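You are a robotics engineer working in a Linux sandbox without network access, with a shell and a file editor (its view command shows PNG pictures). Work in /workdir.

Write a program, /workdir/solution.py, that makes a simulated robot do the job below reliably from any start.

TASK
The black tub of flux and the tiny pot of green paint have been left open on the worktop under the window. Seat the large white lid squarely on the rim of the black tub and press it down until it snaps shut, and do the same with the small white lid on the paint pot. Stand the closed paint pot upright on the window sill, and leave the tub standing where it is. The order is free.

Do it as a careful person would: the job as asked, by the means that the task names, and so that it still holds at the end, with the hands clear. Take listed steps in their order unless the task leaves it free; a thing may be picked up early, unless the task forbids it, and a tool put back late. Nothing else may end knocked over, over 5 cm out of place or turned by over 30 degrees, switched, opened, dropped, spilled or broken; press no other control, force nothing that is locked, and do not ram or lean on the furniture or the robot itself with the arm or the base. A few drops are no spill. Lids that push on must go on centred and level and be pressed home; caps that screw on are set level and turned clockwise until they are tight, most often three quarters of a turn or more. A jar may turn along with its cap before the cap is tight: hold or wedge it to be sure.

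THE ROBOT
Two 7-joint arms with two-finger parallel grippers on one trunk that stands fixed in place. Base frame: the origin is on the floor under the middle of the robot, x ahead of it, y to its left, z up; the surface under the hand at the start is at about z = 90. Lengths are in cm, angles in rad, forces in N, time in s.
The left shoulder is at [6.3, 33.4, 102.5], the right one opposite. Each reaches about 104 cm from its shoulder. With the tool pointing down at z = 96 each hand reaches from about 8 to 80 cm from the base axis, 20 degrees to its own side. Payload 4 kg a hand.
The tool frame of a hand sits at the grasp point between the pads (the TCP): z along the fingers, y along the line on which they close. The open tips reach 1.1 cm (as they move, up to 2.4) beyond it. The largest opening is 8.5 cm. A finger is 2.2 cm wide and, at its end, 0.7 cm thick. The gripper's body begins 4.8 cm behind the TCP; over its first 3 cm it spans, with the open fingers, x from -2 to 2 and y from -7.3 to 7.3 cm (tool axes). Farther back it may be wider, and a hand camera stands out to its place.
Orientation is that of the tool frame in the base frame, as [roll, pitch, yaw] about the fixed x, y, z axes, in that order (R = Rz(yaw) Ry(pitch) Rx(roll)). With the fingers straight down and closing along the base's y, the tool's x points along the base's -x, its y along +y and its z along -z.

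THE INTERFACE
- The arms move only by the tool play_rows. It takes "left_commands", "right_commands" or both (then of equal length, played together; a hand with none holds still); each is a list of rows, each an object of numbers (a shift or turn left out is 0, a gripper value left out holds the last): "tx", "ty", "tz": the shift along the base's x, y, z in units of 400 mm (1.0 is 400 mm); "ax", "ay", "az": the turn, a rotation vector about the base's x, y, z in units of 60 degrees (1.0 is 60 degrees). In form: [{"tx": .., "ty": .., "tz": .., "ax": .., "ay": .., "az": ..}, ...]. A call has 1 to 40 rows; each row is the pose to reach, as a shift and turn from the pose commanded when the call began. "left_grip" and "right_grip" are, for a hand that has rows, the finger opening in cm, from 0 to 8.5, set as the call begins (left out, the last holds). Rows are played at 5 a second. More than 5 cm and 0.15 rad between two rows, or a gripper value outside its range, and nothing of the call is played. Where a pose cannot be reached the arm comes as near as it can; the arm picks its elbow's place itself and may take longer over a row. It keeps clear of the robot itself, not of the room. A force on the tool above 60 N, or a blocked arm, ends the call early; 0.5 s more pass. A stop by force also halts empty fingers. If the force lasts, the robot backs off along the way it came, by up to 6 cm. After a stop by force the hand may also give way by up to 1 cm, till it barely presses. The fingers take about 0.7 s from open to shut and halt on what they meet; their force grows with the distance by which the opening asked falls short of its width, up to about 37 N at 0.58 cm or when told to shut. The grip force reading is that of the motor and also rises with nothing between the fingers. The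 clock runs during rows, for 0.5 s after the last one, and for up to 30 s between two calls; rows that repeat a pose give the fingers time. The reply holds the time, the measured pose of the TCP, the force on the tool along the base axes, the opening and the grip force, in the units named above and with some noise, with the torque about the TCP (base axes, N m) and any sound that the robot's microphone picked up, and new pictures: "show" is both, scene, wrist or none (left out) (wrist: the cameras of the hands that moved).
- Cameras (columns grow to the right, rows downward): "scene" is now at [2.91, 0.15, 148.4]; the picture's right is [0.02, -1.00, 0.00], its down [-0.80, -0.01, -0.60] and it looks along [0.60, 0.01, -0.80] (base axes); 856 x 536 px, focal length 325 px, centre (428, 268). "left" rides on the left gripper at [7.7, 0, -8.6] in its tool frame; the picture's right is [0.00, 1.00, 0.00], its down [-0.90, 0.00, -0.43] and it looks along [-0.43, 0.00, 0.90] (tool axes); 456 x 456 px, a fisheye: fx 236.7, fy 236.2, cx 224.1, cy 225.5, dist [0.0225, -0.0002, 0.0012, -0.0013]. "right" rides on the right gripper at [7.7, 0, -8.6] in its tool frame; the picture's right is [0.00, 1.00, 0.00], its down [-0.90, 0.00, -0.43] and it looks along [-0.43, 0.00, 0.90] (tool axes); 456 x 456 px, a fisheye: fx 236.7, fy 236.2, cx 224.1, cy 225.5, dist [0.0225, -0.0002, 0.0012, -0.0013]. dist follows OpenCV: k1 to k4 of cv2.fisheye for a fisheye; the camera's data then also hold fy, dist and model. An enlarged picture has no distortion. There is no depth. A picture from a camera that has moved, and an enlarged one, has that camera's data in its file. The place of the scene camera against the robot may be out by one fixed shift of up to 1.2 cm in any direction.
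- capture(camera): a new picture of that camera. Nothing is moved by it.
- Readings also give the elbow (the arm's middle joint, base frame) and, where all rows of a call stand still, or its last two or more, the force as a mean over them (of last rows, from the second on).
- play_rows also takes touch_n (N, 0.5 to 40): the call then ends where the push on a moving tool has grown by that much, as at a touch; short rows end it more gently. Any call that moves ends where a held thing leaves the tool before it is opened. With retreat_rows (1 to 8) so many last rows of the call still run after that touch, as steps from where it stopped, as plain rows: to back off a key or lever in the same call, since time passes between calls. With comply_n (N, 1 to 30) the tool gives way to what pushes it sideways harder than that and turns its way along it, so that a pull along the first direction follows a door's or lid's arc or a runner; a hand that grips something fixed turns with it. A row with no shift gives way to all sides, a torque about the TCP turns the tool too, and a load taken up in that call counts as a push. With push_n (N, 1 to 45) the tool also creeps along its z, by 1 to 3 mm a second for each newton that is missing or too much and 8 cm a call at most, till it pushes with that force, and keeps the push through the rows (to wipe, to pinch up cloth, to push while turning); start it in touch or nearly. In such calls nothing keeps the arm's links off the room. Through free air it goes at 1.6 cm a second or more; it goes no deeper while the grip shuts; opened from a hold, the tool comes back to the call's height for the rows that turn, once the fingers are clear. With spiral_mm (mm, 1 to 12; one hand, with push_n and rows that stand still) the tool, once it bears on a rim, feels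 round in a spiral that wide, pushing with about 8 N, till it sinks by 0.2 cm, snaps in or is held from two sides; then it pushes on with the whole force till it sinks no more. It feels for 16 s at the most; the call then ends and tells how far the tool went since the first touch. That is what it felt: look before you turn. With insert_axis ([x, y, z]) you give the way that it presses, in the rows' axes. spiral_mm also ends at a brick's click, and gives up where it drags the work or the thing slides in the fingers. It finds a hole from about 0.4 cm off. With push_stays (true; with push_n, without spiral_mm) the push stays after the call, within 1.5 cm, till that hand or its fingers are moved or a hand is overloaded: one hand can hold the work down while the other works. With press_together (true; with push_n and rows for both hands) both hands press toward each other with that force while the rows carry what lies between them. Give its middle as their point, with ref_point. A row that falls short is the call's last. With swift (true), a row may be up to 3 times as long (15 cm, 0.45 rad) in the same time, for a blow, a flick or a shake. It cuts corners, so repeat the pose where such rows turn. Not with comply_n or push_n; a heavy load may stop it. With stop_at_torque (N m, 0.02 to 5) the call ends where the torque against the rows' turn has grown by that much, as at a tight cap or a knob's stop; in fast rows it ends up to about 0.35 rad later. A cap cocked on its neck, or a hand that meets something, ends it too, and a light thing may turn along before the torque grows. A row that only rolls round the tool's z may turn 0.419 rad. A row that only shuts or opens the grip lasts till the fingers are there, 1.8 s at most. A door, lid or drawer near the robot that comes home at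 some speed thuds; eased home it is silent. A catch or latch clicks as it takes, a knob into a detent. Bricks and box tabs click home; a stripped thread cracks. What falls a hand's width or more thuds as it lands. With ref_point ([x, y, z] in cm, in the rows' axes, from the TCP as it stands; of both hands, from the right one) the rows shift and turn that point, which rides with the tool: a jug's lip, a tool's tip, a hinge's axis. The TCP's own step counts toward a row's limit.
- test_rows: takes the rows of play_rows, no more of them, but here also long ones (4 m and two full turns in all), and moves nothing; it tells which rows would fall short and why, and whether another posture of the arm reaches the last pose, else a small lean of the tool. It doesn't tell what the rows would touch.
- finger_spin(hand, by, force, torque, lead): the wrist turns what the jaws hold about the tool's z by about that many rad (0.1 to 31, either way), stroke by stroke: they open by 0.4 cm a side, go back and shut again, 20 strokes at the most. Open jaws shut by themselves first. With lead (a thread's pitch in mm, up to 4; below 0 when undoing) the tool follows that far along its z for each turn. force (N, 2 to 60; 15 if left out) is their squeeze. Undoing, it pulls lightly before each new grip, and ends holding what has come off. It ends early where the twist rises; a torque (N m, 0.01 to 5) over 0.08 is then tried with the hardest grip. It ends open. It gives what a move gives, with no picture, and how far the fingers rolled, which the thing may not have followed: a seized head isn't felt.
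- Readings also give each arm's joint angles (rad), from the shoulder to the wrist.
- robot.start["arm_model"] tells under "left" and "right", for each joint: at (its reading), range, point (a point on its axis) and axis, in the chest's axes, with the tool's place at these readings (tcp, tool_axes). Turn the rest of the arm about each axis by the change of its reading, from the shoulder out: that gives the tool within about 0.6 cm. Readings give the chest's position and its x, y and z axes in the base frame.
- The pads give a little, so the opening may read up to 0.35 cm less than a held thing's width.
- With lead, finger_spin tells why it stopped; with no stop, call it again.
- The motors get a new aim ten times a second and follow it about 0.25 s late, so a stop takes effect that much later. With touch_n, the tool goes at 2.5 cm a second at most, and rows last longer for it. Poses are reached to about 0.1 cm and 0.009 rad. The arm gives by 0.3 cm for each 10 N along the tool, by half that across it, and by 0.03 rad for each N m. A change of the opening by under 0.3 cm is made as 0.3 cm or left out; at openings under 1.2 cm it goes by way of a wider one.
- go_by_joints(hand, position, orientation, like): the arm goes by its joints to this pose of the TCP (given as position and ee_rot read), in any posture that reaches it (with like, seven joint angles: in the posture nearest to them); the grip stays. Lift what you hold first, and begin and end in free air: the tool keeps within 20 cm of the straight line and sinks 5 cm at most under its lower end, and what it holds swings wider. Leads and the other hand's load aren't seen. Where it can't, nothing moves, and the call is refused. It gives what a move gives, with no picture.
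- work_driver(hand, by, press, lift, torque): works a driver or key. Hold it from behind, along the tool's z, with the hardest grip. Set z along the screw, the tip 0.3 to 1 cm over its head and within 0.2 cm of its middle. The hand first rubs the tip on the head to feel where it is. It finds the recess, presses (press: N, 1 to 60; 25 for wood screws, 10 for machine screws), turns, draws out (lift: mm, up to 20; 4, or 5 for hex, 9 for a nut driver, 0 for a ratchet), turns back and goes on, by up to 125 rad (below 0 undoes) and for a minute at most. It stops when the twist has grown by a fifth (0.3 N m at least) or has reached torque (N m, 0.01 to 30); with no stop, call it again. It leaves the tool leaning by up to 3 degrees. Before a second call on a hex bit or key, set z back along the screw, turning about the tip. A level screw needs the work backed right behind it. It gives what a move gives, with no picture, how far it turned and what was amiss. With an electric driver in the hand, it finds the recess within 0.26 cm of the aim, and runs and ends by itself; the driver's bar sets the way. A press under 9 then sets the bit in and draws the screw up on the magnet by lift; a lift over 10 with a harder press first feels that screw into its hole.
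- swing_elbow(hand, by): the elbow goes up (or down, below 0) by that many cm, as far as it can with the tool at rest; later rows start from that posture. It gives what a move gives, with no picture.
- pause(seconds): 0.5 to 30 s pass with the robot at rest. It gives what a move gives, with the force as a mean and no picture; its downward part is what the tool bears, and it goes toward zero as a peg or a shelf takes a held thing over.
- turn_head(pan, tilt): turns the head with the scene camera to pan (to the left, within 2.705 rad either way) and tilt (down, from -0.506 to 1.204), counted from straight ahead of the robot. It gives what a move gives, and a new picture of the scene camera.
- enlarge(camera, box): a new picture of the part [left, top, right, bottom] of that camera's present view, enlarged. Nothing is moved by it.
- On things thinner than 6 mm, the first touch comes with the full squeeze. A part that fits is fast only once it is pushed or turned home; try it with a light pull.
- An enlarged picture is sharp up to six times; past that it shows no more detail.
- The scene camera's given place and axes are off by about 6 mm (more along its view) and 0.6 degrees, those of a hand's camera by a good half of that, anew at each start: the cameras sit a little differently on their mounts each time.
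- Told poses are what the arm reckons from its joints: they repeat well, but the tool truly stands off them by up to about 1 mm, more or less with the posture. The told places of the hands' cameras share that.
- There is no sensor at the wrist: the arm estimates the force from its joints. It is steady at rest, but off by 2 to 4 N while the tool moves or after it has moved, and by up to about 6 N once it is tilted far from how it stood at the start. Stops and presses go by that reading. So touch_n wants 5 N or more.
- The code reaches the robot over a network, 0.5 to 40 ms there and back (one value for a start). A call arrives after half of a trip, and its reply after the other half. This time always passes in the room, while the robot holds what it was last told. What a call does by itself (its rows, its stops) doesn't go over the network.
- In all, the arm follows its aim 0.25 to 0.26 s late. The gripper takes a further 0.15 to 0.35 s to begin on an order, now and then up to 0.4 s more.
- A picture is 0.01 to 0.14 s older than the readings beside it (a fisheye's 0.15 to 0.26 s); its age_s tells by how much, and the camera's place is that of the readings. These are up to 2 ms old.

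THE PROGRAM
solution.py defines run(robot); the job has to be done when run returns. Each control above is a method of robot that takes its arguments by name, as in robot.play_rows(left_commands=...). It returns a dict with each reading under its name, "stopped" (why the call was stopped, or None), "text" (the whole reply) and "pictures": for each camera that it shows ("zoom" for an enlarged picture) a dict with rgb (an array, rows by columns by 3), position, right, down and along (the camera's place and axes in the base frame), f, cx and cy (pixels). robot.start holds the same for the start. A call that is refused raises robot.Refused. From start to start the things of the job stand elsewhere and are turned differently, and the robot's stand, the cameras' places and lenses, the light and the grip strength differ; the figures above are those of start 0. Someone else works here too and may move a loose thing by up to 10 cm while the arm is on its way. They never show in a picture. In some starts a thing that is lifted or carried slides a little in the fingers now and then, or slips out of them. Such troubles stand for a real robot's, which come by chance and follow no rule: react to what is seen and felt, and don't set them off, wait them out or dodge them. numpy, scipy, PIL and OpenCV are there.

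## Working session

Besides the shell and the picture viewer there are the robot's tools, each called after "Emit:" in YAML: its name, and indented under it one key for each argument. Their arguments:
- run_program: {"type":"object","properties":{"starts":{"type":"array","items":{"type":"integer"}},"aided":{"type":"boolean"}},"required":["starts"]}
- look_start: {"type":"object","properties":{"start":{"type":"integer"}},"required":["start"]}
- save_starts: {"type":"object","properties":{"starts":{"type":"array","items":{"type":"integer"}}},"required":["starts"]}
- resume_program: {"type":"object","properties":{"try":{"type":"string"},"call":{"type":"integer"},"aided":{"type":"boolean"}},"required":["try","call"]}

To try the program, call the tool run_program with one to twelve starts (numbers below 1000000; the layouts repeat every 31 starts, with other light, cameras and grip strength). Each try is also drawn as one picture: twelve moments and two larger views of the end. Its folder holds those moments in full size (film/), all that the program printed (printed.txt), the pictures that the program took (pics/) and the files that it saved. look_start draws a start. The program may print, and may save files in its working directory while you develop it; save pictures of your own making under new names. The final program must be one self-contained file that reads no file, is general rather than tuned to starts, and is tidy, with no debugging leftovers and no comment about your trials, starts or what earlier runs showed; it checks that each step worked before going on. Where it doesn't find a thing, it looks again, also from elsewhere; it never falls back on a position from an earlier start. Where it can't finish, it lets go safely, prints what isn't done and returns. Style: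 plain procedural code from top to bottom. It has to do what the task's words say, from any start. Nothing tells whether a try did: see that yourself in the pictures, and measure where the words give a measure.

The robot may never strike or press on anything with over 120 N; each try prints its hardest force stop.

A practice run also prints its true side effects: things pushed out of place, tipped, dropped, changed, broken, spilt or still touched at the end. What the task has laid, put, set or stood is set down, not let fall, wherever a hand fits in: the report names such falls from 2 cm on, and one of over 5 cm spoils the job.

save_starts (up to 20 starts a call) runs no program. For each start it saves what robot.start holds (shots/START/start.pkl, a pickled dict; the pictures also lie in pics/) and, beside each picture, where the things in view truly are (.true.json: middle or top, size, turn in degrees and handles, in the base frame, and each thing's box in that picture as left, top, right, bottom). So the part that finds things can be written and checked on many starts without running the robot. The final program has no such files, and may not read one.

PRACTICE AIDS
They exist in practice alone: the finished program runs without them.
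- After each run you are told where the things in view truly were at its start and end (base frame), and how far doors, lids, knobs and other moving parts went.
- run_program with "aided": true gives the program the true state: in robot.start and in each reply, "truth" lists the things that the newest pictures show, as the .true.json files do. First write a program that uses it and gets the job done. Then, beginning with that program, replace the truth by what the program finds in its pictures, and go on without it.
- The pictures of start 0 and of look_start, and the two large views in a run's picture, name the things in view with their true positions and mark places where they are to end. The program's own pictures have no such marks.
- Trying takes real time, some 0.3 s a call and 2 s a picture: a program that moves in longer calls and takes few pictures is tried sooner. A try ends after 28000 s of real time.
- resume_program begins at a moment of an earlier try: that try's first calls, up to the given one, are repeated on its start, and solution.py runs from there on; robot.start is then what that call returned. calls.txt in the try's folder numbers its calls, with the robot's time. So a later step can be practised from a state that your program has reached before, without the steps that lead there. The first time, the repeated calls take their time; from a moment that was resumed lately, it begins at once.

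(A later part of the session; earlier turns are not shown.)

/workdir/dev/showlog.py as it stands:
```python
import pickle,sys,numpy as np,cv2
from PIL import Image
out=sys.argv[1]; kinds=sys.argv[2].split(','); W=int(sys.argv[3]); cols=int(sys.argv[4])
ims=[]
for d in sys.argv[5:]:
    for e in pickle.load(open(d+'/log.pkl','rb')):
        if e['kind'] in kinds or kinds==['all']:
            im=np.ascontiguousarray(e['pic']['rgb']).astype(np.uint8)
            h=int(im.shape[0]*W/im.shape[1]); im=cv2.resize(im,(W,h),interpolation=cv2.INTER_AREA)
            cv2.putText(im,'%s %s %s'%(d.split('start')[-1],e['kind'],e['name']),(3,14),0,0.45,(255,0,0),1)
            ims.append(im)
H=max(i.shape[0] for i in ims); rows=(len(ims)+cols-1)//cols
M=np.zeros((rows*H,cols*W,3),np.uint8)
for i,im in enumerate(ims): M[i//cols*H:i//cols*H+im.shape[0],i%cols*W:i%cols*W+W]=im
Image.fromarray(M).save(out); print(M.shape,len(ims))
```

Emit:
run_program:
  starts: [0,17,2,3,4,5,11,12]
  aided: true

```text
start 0: the program ran to its end; ended at 208 s after 145 calls; force stops 0; side effects: none; picture: runs/018_start0/film.png
truly, at the start (base frame, cm): flux tub middle [41.7, -14.1, 95.6], turned 125.0 degrees; paint tester pot middle [66.9, -28.5, 92.6], turned 8.0 degrees; garden window sill top [83.0, -7.5, 99.6], turned -90.0 degrees; flux tub lid middle [46.0, 15.0, 90.6], turned -90.0 degrees; paint tester pot lid middle [46.0, -32.0, 90.6], turned -90.0 degrees
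truly, at the end (base frame, cm): flux tub middle [41.8, -14.2, 95.6], turned 126.0 degrees; paint tester pot middle [81.6, -29.5, 102.2], turned 6.0 degrees; garden window sill top [83.0, -7.5, 99.6], turned -90.0 degrees; mug middle [34.4, 56.7, 94.5], turned 110.0 degrees; flux tub lid middle [41.8, -14.2, 100.9], turned -91.0 degrees
touched small lid at 95.54 right 5 5 [-0.3  1.8  1.6]
  t 81.2 ['heard: snap'] [ 67.9 -28.4  97.9   4.4   5.3   0.3] [0.103, 0.733, 0.068, 1.0, -0.047, 1.318, 0.033]
pressed small lid 19 [-5.3  0.  19.4] True
pot closed True
pot away True
pinch plan (0.0, 0, 20)
pinched t 147.6 lid [46.2, 14.9, 90.6] 0 rel [-0.25 -0.03 -2.14] sep 13.29 [-1.6 12.9  0.4] [ -1.3 -13.8   1. ]
leg t 150.4 lid [46.3, 15.0, 92.0] 1 rel [-0.2   0.04 -2.11] sep 13.27 [-0.3 12.5 -0.5] [  0.9 -12.8  -2. ]
leg t 152.8 lid [46.2, 15.0, 105.1] 1 rel [-0.23 -0.06 -2.09] sep 13.26 [-0.1 13.7  0.2] [  0.3 -14.3  -1.3]
leg t 154.7 lid [44.8, 5.3, 105.0] 0 rel [-0.21 -0.05 -2.14] sep 13.27 [ 1.4 14.2  0.1] [ -0.1 -12.3  -2.1]
leg t 156.6 lid [43.3, -4.4, 105.0] 0 rel [-0.28 -0.03 -2.16] sep 13.27 [-0.3 13.4 -0.9] [  0.4 -13.2  -1.3]
leg t 158.6 lid [41.8, -14.0, 105.0] 0 rel [-0.31  0.01 -2.13] sep 13.27 [ 0.  14.9  1.7] [  1.9 -13.6  -0.3]
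leg t 160.1 lid [41.9, -14.1, 102.4] 0 rel [-0.26  0.   -2.14] sep 13.24 [ 0.3 14.8 -0.7] [ -0.8 -15.1   0.4]
leg t 161.2 lid [41.9, -14.1, 102.4] 0 rel [-0.26  0.   -2.14] sep 13.24 [ 0.2 15.  -0.6] [ -1.  -15.    0.3]
leg t 163.6 lid [41.9, -14.1, 101.0] 0 rel [-0.29 -0.01 -2.16] sep 13.26 [-0.3 14.3  3.4] [  0.8 -15.5   1.6]
touched large lid at 101.55 left -53 5 [-0.1 -1.5  1.3]
  t 199.9 ['heard: snap'] [ 40.  -44.  116.    0.   19.8  -0.3] [0.585, -0.236, 0.773, 1.691, 0.105, 1.279, 0.19]
pressed large lid 22 [ 0.2  0.7 22. ] True
tub closed True

start 17: the program ran to its end; ended at 229 s after 166 calls; force stops 0; side effects: none; picture: runs/018_start17/film.png
truly, at the start (base frame, cm): flux tub middle [53.4, 5.9, 95.6], turned -2.0 degrees; paint tester pot middle [65.8, -13.4, 92.6], turned -164.0 degrees; garden window sill top [88.0, -2.5, 99.6], turned -90.0 degrees; paint tester pot lid middle [51.0, -27.0, 90.6], turned -90.0 degrees; flux tub lid middle [51.0, 20.0, 90.6], turned -90.0 degrees
truly, at the end (base frame, cm): flux tub middle [53.5, 5.9, 95.6], turned -1.0 degrees; paint tester pot middle [86.6, -24.5, 102.2], turned -176.0 degrees; garden window sill top [88.0, -2.5, 99.6], turned -90.0 degrees; mug middle [39.4, 61.7, 94.5], turned 110.0 degrees
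  t 57.2 ['stopped in row 5 (right hand): the held thing left the tool; the commanded pose is now the measured one'] [ 57.4 -18.6 100.8  15.6  14.2   3.5] [0.157, 0.398, -0.173, 1.522, 0.101, 0.974, -0.082]
Trying again: the right hand was stopped: stopped in row 5 (right hand): the held thing left the tool; the commanded pose is now the measured one
ELSEWHERE small lid [ 57.5 -18.7  91.2] [ 54.7 -23.8  91.2] tilt 0
measure small lid held [ 60.1 -15.3  98.3] tilt 1 near [ 60.1  -15.36  98.26] t 78.2
measure small lid held [ 65.8 -13.4  97.5] tilt 1 near [ 65.75 -13.44  97.5 ] t 80.0
touched small lid at 95.56 right 19 5 [-2.6 -1.9  2.6]
  t 102.9 ['heard: snap'] [ 66.7 -13.1  97.9  18.2   5.2   1.8] [0.258, 0.792, -0.14, 0.897, 0.105, 1.363, -0.052]
pressed small lid 22 [-5.3 -3.3 22.4] True
pot closed True
pot away True
pinch plan (47.78397919515997, -10, 40)
pinched t 168.6 lid [51.1, 20.0, 90.6] 0 rel [ 0.45 -0.12 -1.96] sep 13.56 [-1.6 12.5 -1. ] [ -5.9 -12.5   4. ]
leg t 170.3 lid [51.1, 19.9, 92.0] 2 rel [ 0.42 -0.09 -1.97] sep 13.60 [-1.3 13.2 -2.4] [ -3.4 -12.1  -2. ]
leg t 172.7 lid [51.1, 20.0, 105.0] 2 rel [ 0.48 -0.11 -1.94] sep 13.52 [-0.4 12.  -1.6] [ -4.3 -13.4  -1.2]
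leg t 175.5 lid [52.3, 12.9, 104.9] 2 rel [ 0.48 -0.13 -2.03] sep 13.44 [-0.3 13.1 -1.4] [ -5.  -12.3  -1.9]
leg t 179.5 lid [53.5, 5.9, 104.8] 2 rel [ 0.43 -0.16 -2.09] sep 13.44 [-0.4 13.8 -2.2] [ -3.9 -10.9  -1.4]
leg t 181.0 lid [53.5, 5.8, 102.3] 2 rel [ 0.45 -0.09 -2.08] sep 13.42 [-0.4 14.6  0. ] [ -4.6 -14.1   0.5]
leg t 182.1 lid [53.5, 5.8, 102.3] 2 rel [ 0.48 -0.15 -2.03] sep 13.45 [-0.3 14.5 -0.4] [ -4.5 -14.2   0.5]
leg t 184.2 lid [53.5, 5.9, 101.0] 0 rel [ 0.44 -0.1  -2.1 ] sep 13.43 [ 0.  14.7 -1.2] [ -4.  -13.5   5.7]
touched large lid at 101.56 left -30 5 [-1.8  0.3  0.5]
  t 222.1 ['heard: snap'] [ 4.000e+01 -4.390e+01  1.161e+02  1.000e-01  2.000e+01 -2.000e-01] [0.41, -0.202, 0.661, 1.691, 0.04, 1.272, 0.258]
pressed large lid 25 [-6.2  2.8 24.7] True
tub closed True

start 2: the program ran to its end; ended at 212 s after 147 calls; force stops 0; side effects: none; picture: runs/018_start2/film.png
truly, at the start (base frame, cm): flux tub middle [64.0, 11.6, 95.6], turned -129.0 degrees; paint tester pot middle [55.6, -11.9, 92.6], turned 164.0 degrees; garden window sill top [83.0, -2.5, 99.6], turned -90.0 degrees; paint tester pot lid middle [46.0, -27.0, 90.6], turned -90.0 degrees; flux tub lid middle [46.0, 20.0, 90.6], turned -90.0 degrees
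truly, at the end (base frame, cm): flux tub middle [63.9, 11.4, 95.6], turned -130.0 degrees; paint tester pot middle [81.6, -24.5, 102.2], turned 146.0 degrees; garden window sill top [83.0, -2.5, 99.6], turned -90.0 degrees; mug middle [34.4, 61.7, 94.5], turned 110.0 degrees; crumpled rag middle [84.1, 46.8, 117.4]; wipes box middle [82.8, 44.0, 107.1], turned -90.0 degrees
measure small lid held [ 55.6 -11.9  97.6] tilt 1 near [ 55.6  -11.89  97.55] t 60.5
touched small lid at 95.61 right 24 5 [-0.3  0.7  1.1]
  t 81.2 ['heard: snap'] [ 56.6 -11.6  98.   23.6   4.9   1.8] [0.382, 0.557, -0.03, 1.319, 0.023, 1.176, -0.002]
pressed small lid 19 [-4.4 -1.2 19.2] True
pot closed True
pot away True
pinch plan (0.0, 0, 20)
pinched t 149.3 lid [46.2, 19.9, 90.6] 0 rel [-0.25 -0.04 -2.12] sep 13.27 [-2.  12.7  0.8] [ -0.5 -12.5   2.1]
leg t 151.0 lid [46.1, 19.9, 92.0] 1 rel [-0.32 -0.05 -2.12] sep 13.28 [-0.4 12.8 -1.2] [  0.9 -12.8   0.2]
leg t 153.3 lid [46.2, 20.0, 105.0] 0 rel [-0.32 -0.09 -2.19] sep 13.30 [-1.4 12.6  0.6] [  0.3 -13.   -0.5]
leg t 157.4 lid [55.3, 15.8, 105.0] 1 rel [-0.23 -0.09 -2.13] sep 13.28 [-1.1 13.5 -0.6] [ -0.3 -13.1   0.9]
leg t 162.7 lid [64.2, 11.5, 105.0] 0 rel [-0.28 -0.08 -2.13] sep 13.27 [-1.6 13.  -0.4] [  0.2 -12.8   0.2]
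leg t 164.2 lid [64.2, 11.6, 102.4] 1 rel [-0.29 -0.01 -2.12] sep 13.25 [-0.6 13.5  1.1] [  0.1 -12.4   0.6]
leg t 165.3 lid [64.2, 11.6, 102.4] 1 rel [-0.28 -0.03 -2.11] sep 13.25 [-0.6 13.3  1.3] [ -0.2 -12.4   0.5]
leg t 167.5 lid [64.1, 11.5, 101.0] 0 rel [-0.31 -0.07 -2.16] sep 13.23 [-0.2 13.3  4.1] [  0.3 -13.9   1.5]
   TRUTH MOVED flux tub [64.1, 11.6, 95.6] [63.9, 11.4, 95.6] 0 t 168.8
touched large lid at 101.63 left -21 5 [-0.1 -1.2  0.4]
  t 205.2 ['heard: snap'] [ 4.00e+01 -4.40e+01  1.16e+02 -1.00e-01  2.01e+01  1.00e-01] [-0.056, -0.15, 0.316, 1.684, -0.084, 1.274, 0.386]
pressed large lid 25 [-3.2  0.3 24.2] True
tub closed True

start 3: the program crashed; ended at 18 s after 3 calls; force stops 0; side effects: none; picture: runs/018_start3/film.png
truly, at the start (base frame, cm): flux tub middle [68.6, 8.3, 95.6], turned 20.0 degrees; paint tester pot middle [72.2, -19.0, 92.6], turned -4.0 degrees; garden window sill top [88.0, -7.5, 99.6], turned -90.0 degrees; mug middle [39.4, 56.7, 94.5], turned 110.0 degrees; paint tester pot lid middle [51.0, -32.0, 90.6], turned -90.0 degrees; store door lever middle [11.2, 86.8, 105.0], turned to -0.0 degrees (shut 0.0, open 40.0)
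truly, at the end (base frame, cm): flux tub middle [68.6, 8.3, 95.6], turned 20.0 degrees; paint tester pot middle [72.2, -19.0, 92.6], turned -4.0 degrees; garden window sill top [88.0, -7.5, 99.6], turned -90.0 degrees; mug middle [39.4, 56.7, 94.5], turned 110.0 degrees; paint tester pot lid middle [51.0, -32.0, 90.6], turned -90.0 degrees
truly, parts that move: store door lever turns from 0 (shut) to 40 (open) degrees: -0 at the start, -0 to -0 on the way, -0 at the end
Traceback (most recent call last):
  File "solution.py", line 722, in run
    try: _run(robot)
         ~~~~^^^^^^^
  File "solution.py", line 614, in run
    survey()
    ~~~~~~^^
  File "solution.py", line 692, in survey
    for n in TRUE: state['tops'][n]=true_top(n)
                                    ~~~~~~~~^^^
  File "solution.py", line 633, in true_top
    upd(state['reply']); t=TT[TRUE[name]]
                           ~~^^^^^^^^^^^^
KeyError: 'flux tub lid'

start 4: the program ran to its end; ended at 241 s after 169 calls; force stops 0; side effects: none; picture: runs/018_start4/film.png
truly, at the start (base frame, cm): flux tub middle [73.5, 0.4, 95.6], turned -7.0 degrees; paint tester pot middle [48.2, -5.9, 92.6], turned -24.0 degrees; garden window sill top [88.0, -2.5, 99.6], turned -90.0 degrees; flux tub lid middle [51.0, 20.0, 90.6], turned -90.0 degrees; paint tester pot lid middle [51.0, -27.0, 90.6], turned -90.0 degrees
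truly, at the end (base frame, cm): flux tub middle [73.3, 0.4, 95.6], turned -7.0 degrees; paint tester pot middle [86.5, -24.5, 102.2], turned -51.0 degrees; garden window sill top [88.0, -2.5, 99.6], turned -90.0 degrees; mug middle [39.4, 61.7, 94.5], turned 110.0 degrees
  t 58.6 ['stopped in row 8 (right hand): the held thing left the tool; the commanded pose is now the measured one'] [ 43.   -9.3 100.8  33.1  12.4   7.8] [0.3, 0.199, -0.321, 1.81, 0.096, 0.888, -0.082]
Trying again: the right hand was stopped: stopped in row 8 (right hand): the held thing left the tool; the commanded pose is now the measured one
ELSEWHERE small lid [43.2 -9.3 91.2] [ 44.6 -13.4  91.2] tilt 0
measure small lid held [43.1 -9.1 98.2] tilt 1 near [43.15 -9.13 98.24] t 79.1
measure small lid held [48.2 -5.9 97.6] tilt 1 near [48.21 -5.98 97.62] t 80.8
touched small lid at 95.53 right 33 5 [-0.4  0.9  1.5]
  t 101.9 ['heard: snap'] [49.1 -5.4 97.9 33.2  4.3  3.1] [0.382, 0.489, -0.284, 1.463, 0.148, 1.119, -0.108]
pressed small lid 19 [-1.6 -2.1 18.4] True
pot closed True
pot away True
pinch plan (5.0, 0, 25)
pinched t 171.1 lid [51.1, 19.9, 90.6] 0 rel [-0.11 -0.02 -2.08] sep 13.31 [-0.5 12.9  1. ] [ -2.  -11.7   1.9]
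leg t 174.0 lid [51.2, 20.0, 91.9] 1 rel [-0.07  0.02 -2.14] sep 13.30 [-0.8 13.5 -0.7] [ -2.5 -12.1  -0.9]
leg t 176.3 lid [51.1, 20.0, 105.0] 1 rel [-0.14 -0.04 -2.13] sep 13.28 [-0.7 14.3 -0.6] [  0.4 -10.1  -0.5]
leg t 179.4 lid [58.7, 13.5, 105.0] 1 rel [-0.08 -0.02 -2.07] sep 13.30 [-0.8 13.4  0.8] [ -1.2 -12.2  -1.4]
leg t 182.5 lid [66.2, 7.0, 105.1] 1 rel [-0.08  0.04 -2.03] sep 13.31 [-0.3 12.9 -0.5] [ -0.3 -11.2  -1.6]
leg t 186.7 lid [73.6, 0.4, 105.0] 1 rel [-0.12  0.01 -2.13] sep 13.33 [-1.1 13.5  0.1] [  0.4 -10.9  -0.7]
leg t 189.4 lid [73.7, 0.4, 102.4] 1 rel [-0.08 -0.02 -2.04] sep 13.33 [-0.4 13.8  0. ] [ -1.8 -11.8  -2.4]
leg t 190.5 lid [73.6, 0.4, 102.4] 1 rel [-0.14 -0.   -2.09] sep 13.34 [-0.2 13.9  0.6] [ -1.6 -12.   -2.5]
leg t 192.8 lid [73.6, 0.4, 101.0] 0 rel [-0.05  0.   -2.07] sep 13.30 [ 0.2 13.7  1. ] [ -0.3 -11.    1.3]
   TRUTH MOVED flux tub [73.6, 0.4, 95.6] [73.3, 0.4, 95.6] 0 t 194.2
touched large lid at 101.58 left -26 25 [0.  1.2 0. ]
  t 233.1 ['heard: snap'] [ 39.9 -43.9 116.1   0.3  20.1  -0.2] [-0.312, -0.138, 0.105, 1.679, -0.129, 1.279, 0.442]
pressed large lid 25 [-5.3  3.9 25.2] True
tub closed True

start 5: the program ran to its end; ended at 215 s after 147 calls; force stops 0; side effects: none; picture: runs/018_start5/film.png
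truly, at the start (base frame, cm): flux tub middle [70.2, 7.6, 95.6], turned 47.0 degrees; paint tester pot middle [47.8, 0.5, 92.6], turned -33.0 degrees; garden window sill top [88.0, -2.5, 99.6], turned -90.0 degrees; flux tub lid middle [51.0, 20.0, 90.6], turned -90.0 degrees; paint tester pot lid middle [51.0, -27.0, 90.6], turned -90.0 degrees
truly, at the end (base frame, cm): flux tub middle [70.0, 7.6, 95.6], turned 46.0 degrees; paint tester pot middle [86.4, -24.4, 102.2], turned -66.0 degrees; garden window sill top [88.0, -2.5, 99.6], turned -90.0 degrees; mug middle [39.4, 61.7, 94.5], turned 110.0 degrees
touched small lid at 95.55 right 39 5 [-1.2  0.5  1.6]
  t 82.7 ['heard: snap'] [48.5  1.1 97.9 39.1  4.1  3.3] [0.525, 0.562, -0.251, 1.335, 0.15, 1.171, -0.105]
pressed small lid 19 [-3.6 -2.1 19.3] True
pot closed True
measure small lid held [ 76.  -24.5 107.6] tilt 1 near [ 75.93 -24.5  107.62] t 108.0
measure small lid held [ 86.5 -24.5 107.6] tilt 1 near [ 86.45 -24.47 107.57] t 110.2
pot away True
pinch plan (5.0, 0, 25)
pinched t 151.0 lid [51.1, 19.9, 90.6] 0 rel [-0.09  0.   -2.09] sep 13.31 [ 0.3 12.4  1.3] [ -2.6 -12.4   3.5]
leg t 154.9 lid [51.2, 20.0, 91.9] 1 rel [-0.06  0.03 -2.11] sep 13.29 [ 0.6 12.6 -0.6] [ -0.9 -12.1   0.4]
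leg t 157.2 lid [51.2, 20.0, 105.1] 0 rel [-0.05 -0.05 -2.11] sep 13.28 [-1.4 13.  -2.1] [ -2.  -13.8  -0.6]
leg t 160.5 lid [60.8, 13.9, 105.0] 0 rel [-0.08  0.05 -2.12] sep 13.27 [-1.1 12.5 -2.5] [ -2.5 -11.8  -0.1]
leg t 165.9 lid [70.3, 7.6, 105.0] 1 rel [-0.11 -0.02 -2.1 ] sep 13.30 [-1.  12.7 -3.1] [ -2.1 -11.5  -1.2]
leg t 167.4 lid [70.3, 7.6, 102.4] 0 rel [-0.11 -0.02 -2.08] sep 13.25 [ 1.4 12.6 -0.7] [  0.  -12.2   1.2]
leg t 168.6 lid [70.3, 7.6, 102.4] 0 rel [-0.11 -0.02 -2.09] sep 13.25 [ 1.5 12.  -0.4] [ -0.1 -12.3   0.7]
leg t 172.0 lid [70.3, 7.6, 101.0] 0 rel [-0.13  0.02 -2.11] sep 13.26 [-0.8 13.5  2.7] [ -1.9 -11.7   2. ]
   TRUTH MOVED flux tub [70.3, 7.6, 95.6] [70.0, 7.6, 95.6] 0 t 173.3
touched large lid at 101.61 left -22 15 [-0.3 -0.8  0.9]
  t 207.8 ['heard: snap'] [ 40.  -44.  116.    0.2  20.2  -0. ] [-0.225, -0.14, 0.18, 1.681, -0.117, 1.276, 0.426]
pressed large lid 22 [-0.9  0.5 22.3] True
tub closed True

start 11: the program ran to its end; ended at 212 s after 142 calls; force stops 0; side effects: none; picture: runs/018_start11/film.png
truly, at the start (base frame, cm): flux tub middle [44.3, -10.1, 95.6], turned 91.0 degrees; paint tester pot middle [44.6, -23.0, 92.6], turned -94.0 degrees; paint tester pot lid middle [56.0, -27.0, 90.6], turned -90.0 degrees; flux tub lid middle [56.0, 20.0, 90.6], turned -90.0 degrees
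truly, at the end (base frame, cm): flux tub middle [44.3, -10.1, 95.6], turned 91.0 degrees; paint tester pot middle [91.6, -24.5, 102.2], turned -149.0 degrees; garden window sill top [93.0, -2.5, 99.6], turned -90.0 degrees; mug middle [44.4, 61.7, 94.5], turned 110.0 degrees; flux tub lid middle [44.3, -10.1, 100.9], turned -89.0 degrees
touched small lid at 95.58 right 15 5 [ 1.  -1.9  0. ]
  t 81.5 ['heard: snap'] [ 45.5 -22.7  97.9  15.1   4.6   1. ] [-0.342, 0.349, -0.789, 1.782, 0.302, 1.047, -0.286]
pressed small lid 16 [-3.8 -3.1 14.9] True
pot closed True
pot away True
pinch plan (0.0, 0, 20)
pinched t 152.3 lid [56.2, 19.9, 90.6] 0 rel [-0.28 -0.05 -2.14] sep 13.34 [ 0.1 10.3  0.6] [  0.8 -14.3   2.2]
leg t 154.1 lid [56.1, 19.9, 92.0] 0 rel [-0.35 -0.07 -2.13] sep 13.32 [-0.4 12.   0.1] [  0.4 -14.4  -1.4]
leg t 157.5 lid [56.3, 20.1, 105.1] 0 rel [-0.26 -0.02 -2.09] sep 13.32 [ 0.6 12.5  0.5] [  1.7 -14.6   0. ]
leg t 159.6 lid [52.3, 9.9, 105.0] 1 rel [-0.29 -0.08 -2.11] sep 13.30 [ 0.2 13.4  1.1] [  1.3 -15.8   0.2]
leg t 161.7 lid [48.3, 0.0, 105.0] 1 rel [-0.34  0.03 -2.09] sep 13.29 [ 1.6 13.9  0.7] [  1.5 -15.7  -0.4]
leg t 163.8 lid [44.5, -10.1, 105.0] 1 rel [-0.3  -0.03 -2.1 ] sep 13.26 [ 0.1 15.7  0. ] [ -0.1 -17.3  -1. ]
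leg t 165.3 lid [44.4, -10.0, 102.4] 1 rel [-0.32  0.03 -2.14] sep 13.27 [-0.2 15.7  1.1] [ -0.2 -15.   -0.1]
leg t 166.4 lid [44.5, -10.1, 102.4] 1 rel [-0.29  0.04 -2.13] sep 13.28 [-0.6 16.5  0.7] [ -0.9 -16.1  -0.2]
leg t 168.7 lid [44.5, -10.1, 101.0] 0 rel [-0.3  -0.02 -2.14] sep 13.24 [ 0.1 15.5  3.2] [  0.8 -17.3   0.7]
touched large lid at 101.55 left -49 5 [-0.6  0.   1.5]
  t 204.1 ['heard: snap'] [ 3.99e+01 -4.40e+01  1.16e+02  1.00e-01  2.02e+01 -2.00e-01] [1.449, -0.684, 0.885, 1.698, 0.712, 1.566, -0.489]
pressed large lid 22 [-2.5  2.1 21.6] True
tub closed True

start 12: the program ran to its end; ended at 217 s after 150 calls; force stops 0; side effects: none; picture: runs/018_start12/film.png
truly, at the start (base frame, cm): flux tub middle [76.7, 12.1, 95.6], turned 73.0 degrees; paint tester pot middle [50.2, -1.9, 92.6], turned -113.0 degrees; garden window sill top [93.0, -2.5, 99.6], turned -90.0 degrees; flux tub lid middle [56.0, 20.0, 90.6], turned -90.0 degrees; paint tester pot lid middle [56.0, -27.0, 90.6], turned -90.0 degrees
truly, at the end (base frame, cm): flux tub middle [76.6, 12.0, 95.6], turned 73.0 degrees; paint tester pot middle [91.5, -24.4, 102.2], turned -144.0 degrees; garden window sill top [93.0, -2.5, 99.6], turned -90.0 degrees; mug middle [44.4, 61.7, 94.5], turned 110.0 degrees
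touched small lid at 95.6 right 36 5 [-0.1  0.2  2.6]
  t 82.4 ['heard: snap'] [51.  -1.3 98.  35.7  4.3  3. ] [0.443, 0.579, -0.295, 1.311, 0.18, 1.187, -0.122]
pressed small lid 13 [ 0.3  0.3 11.8] True
pot closed True
pot away True
pinch plan (21.389590858520705, 0, 40)
pinched t 153.0 lid [56.1, 19.9, 90.6] 0 rel [ 0.37 -0.05 -1.97] sep 13.32 [-1.5 12.8  0.5] [  2.9 -11.4   5. ]
leg t 158.0 lid [56.2, 19.9, 91.9] 1 rel [ 0.42 -0.06 -2.  ] sep 13.27 [ 0.5 12.4  1.5] [  5.7 -12.4   0.5]
leg t 160.3 lid [56.2, 20.0, 105.0] 0 rel [ 0.43 -0.04 -2.06] sep 13.29 [-3.  15.6  0. ] [  4.8 -13.9  -0.4]
leg t 163.5 lid [66.6, 16.1, 105.1] 1 rel [ 0.42 -0.02 -1.96] sep 13.28 [-3.2 14.1  0.5] [  3.6 -11.1   0.1]
leg t 170.0 lid [76.9, 12.1, 104.9] 1 rel [ 0.44 -0.05 -2.01] sep 13.24 [-2.5 13.3 -0.2] [  4.4 -11.5   1.9]
leg t 171.5 lid [76.8, 12.1, 102.4] 1 rel [ 0.38 -0.04 -2.02] sep 13.21 [-1.6 14.6  0. ] [  3.1 -12.5   0.7]
leg t 172.6 lid [76.9, 12.0, 102.4] 1 rel [ 0.48 -0.06 -1.96] sep 13.25 [-1.5 14.4 -0.4] [  2.7 -11.6   0.7]
leg t 174.8 lid [76.9, 12.1, 101.0] 0 rel [ 0.43 -0.03 -2.01] sep 13.22 [ 0.2 13.9  2. ] [  2.9 -10.7   2.7]
   TRUTH MOVED flux tub [76.9, 12.1, 95.6] [76.6, 12.0, 95.6] 0 t 176.1
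touched large lid at 101.61 left -17 25 [-0.8 -1.7  2.4]
  t 209.3 ['heard: snap'] [ 40.  -44.  116.2   0.2  20.2  -0. ] [-0.374, -0.136, 0.059, 1.674, -0.143, 1.285, 0.456]
pressed large lid 19 [-3.  -0.3 19.2] True
tub closed True
```

```bash
cd /workdir; python3 dev/showlog.py pics/a.png scene 600 3 runs/018_start3 runs/018_start0 runs/018_start2 runs/018_start4 runs/018_start5 runs/018_start11 runs/018_start12 runs/017_start26 runs/017_start9; cat runs/018_start3/calls.txt | cut -c1-300
```

```text
(1125, 1800, 3) 9
1 10.0 s go_by_joints
2 16.6 s go_by_joints
3 17.8 s turn_head
```

View /workdir/pics/a.png

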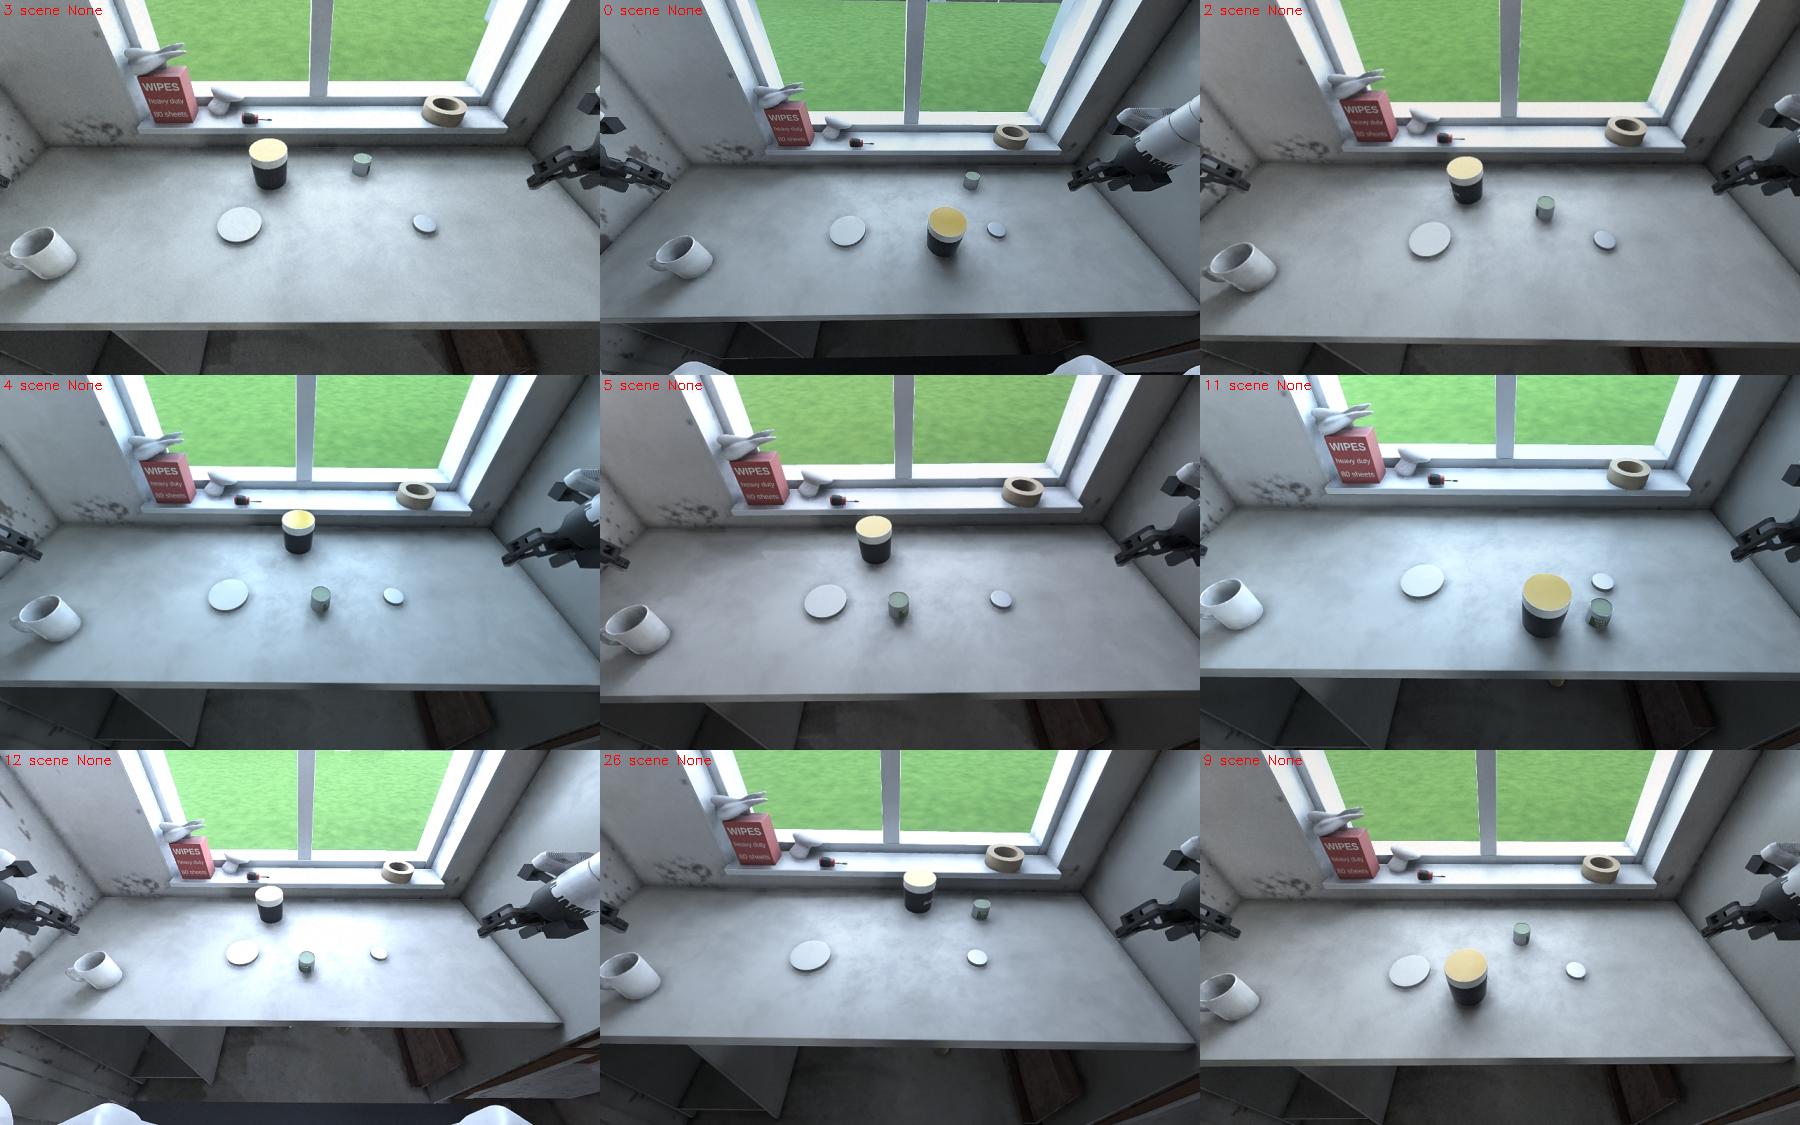

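```bash
cd /workdir; python3 dev/showlog.py pics/a.png part,sill 228 8 runs/018_start{0,17,2,4,5,11,12} runs/017_start{8,26,9,21}; python3 dev/showlog.py pics/b.png zoom,held,calib 200 9 runs/018_start{12,4} runs/017_start8
```

```text
(1140, 1824, 3) 33
(1800, 1800, 3) 74
```

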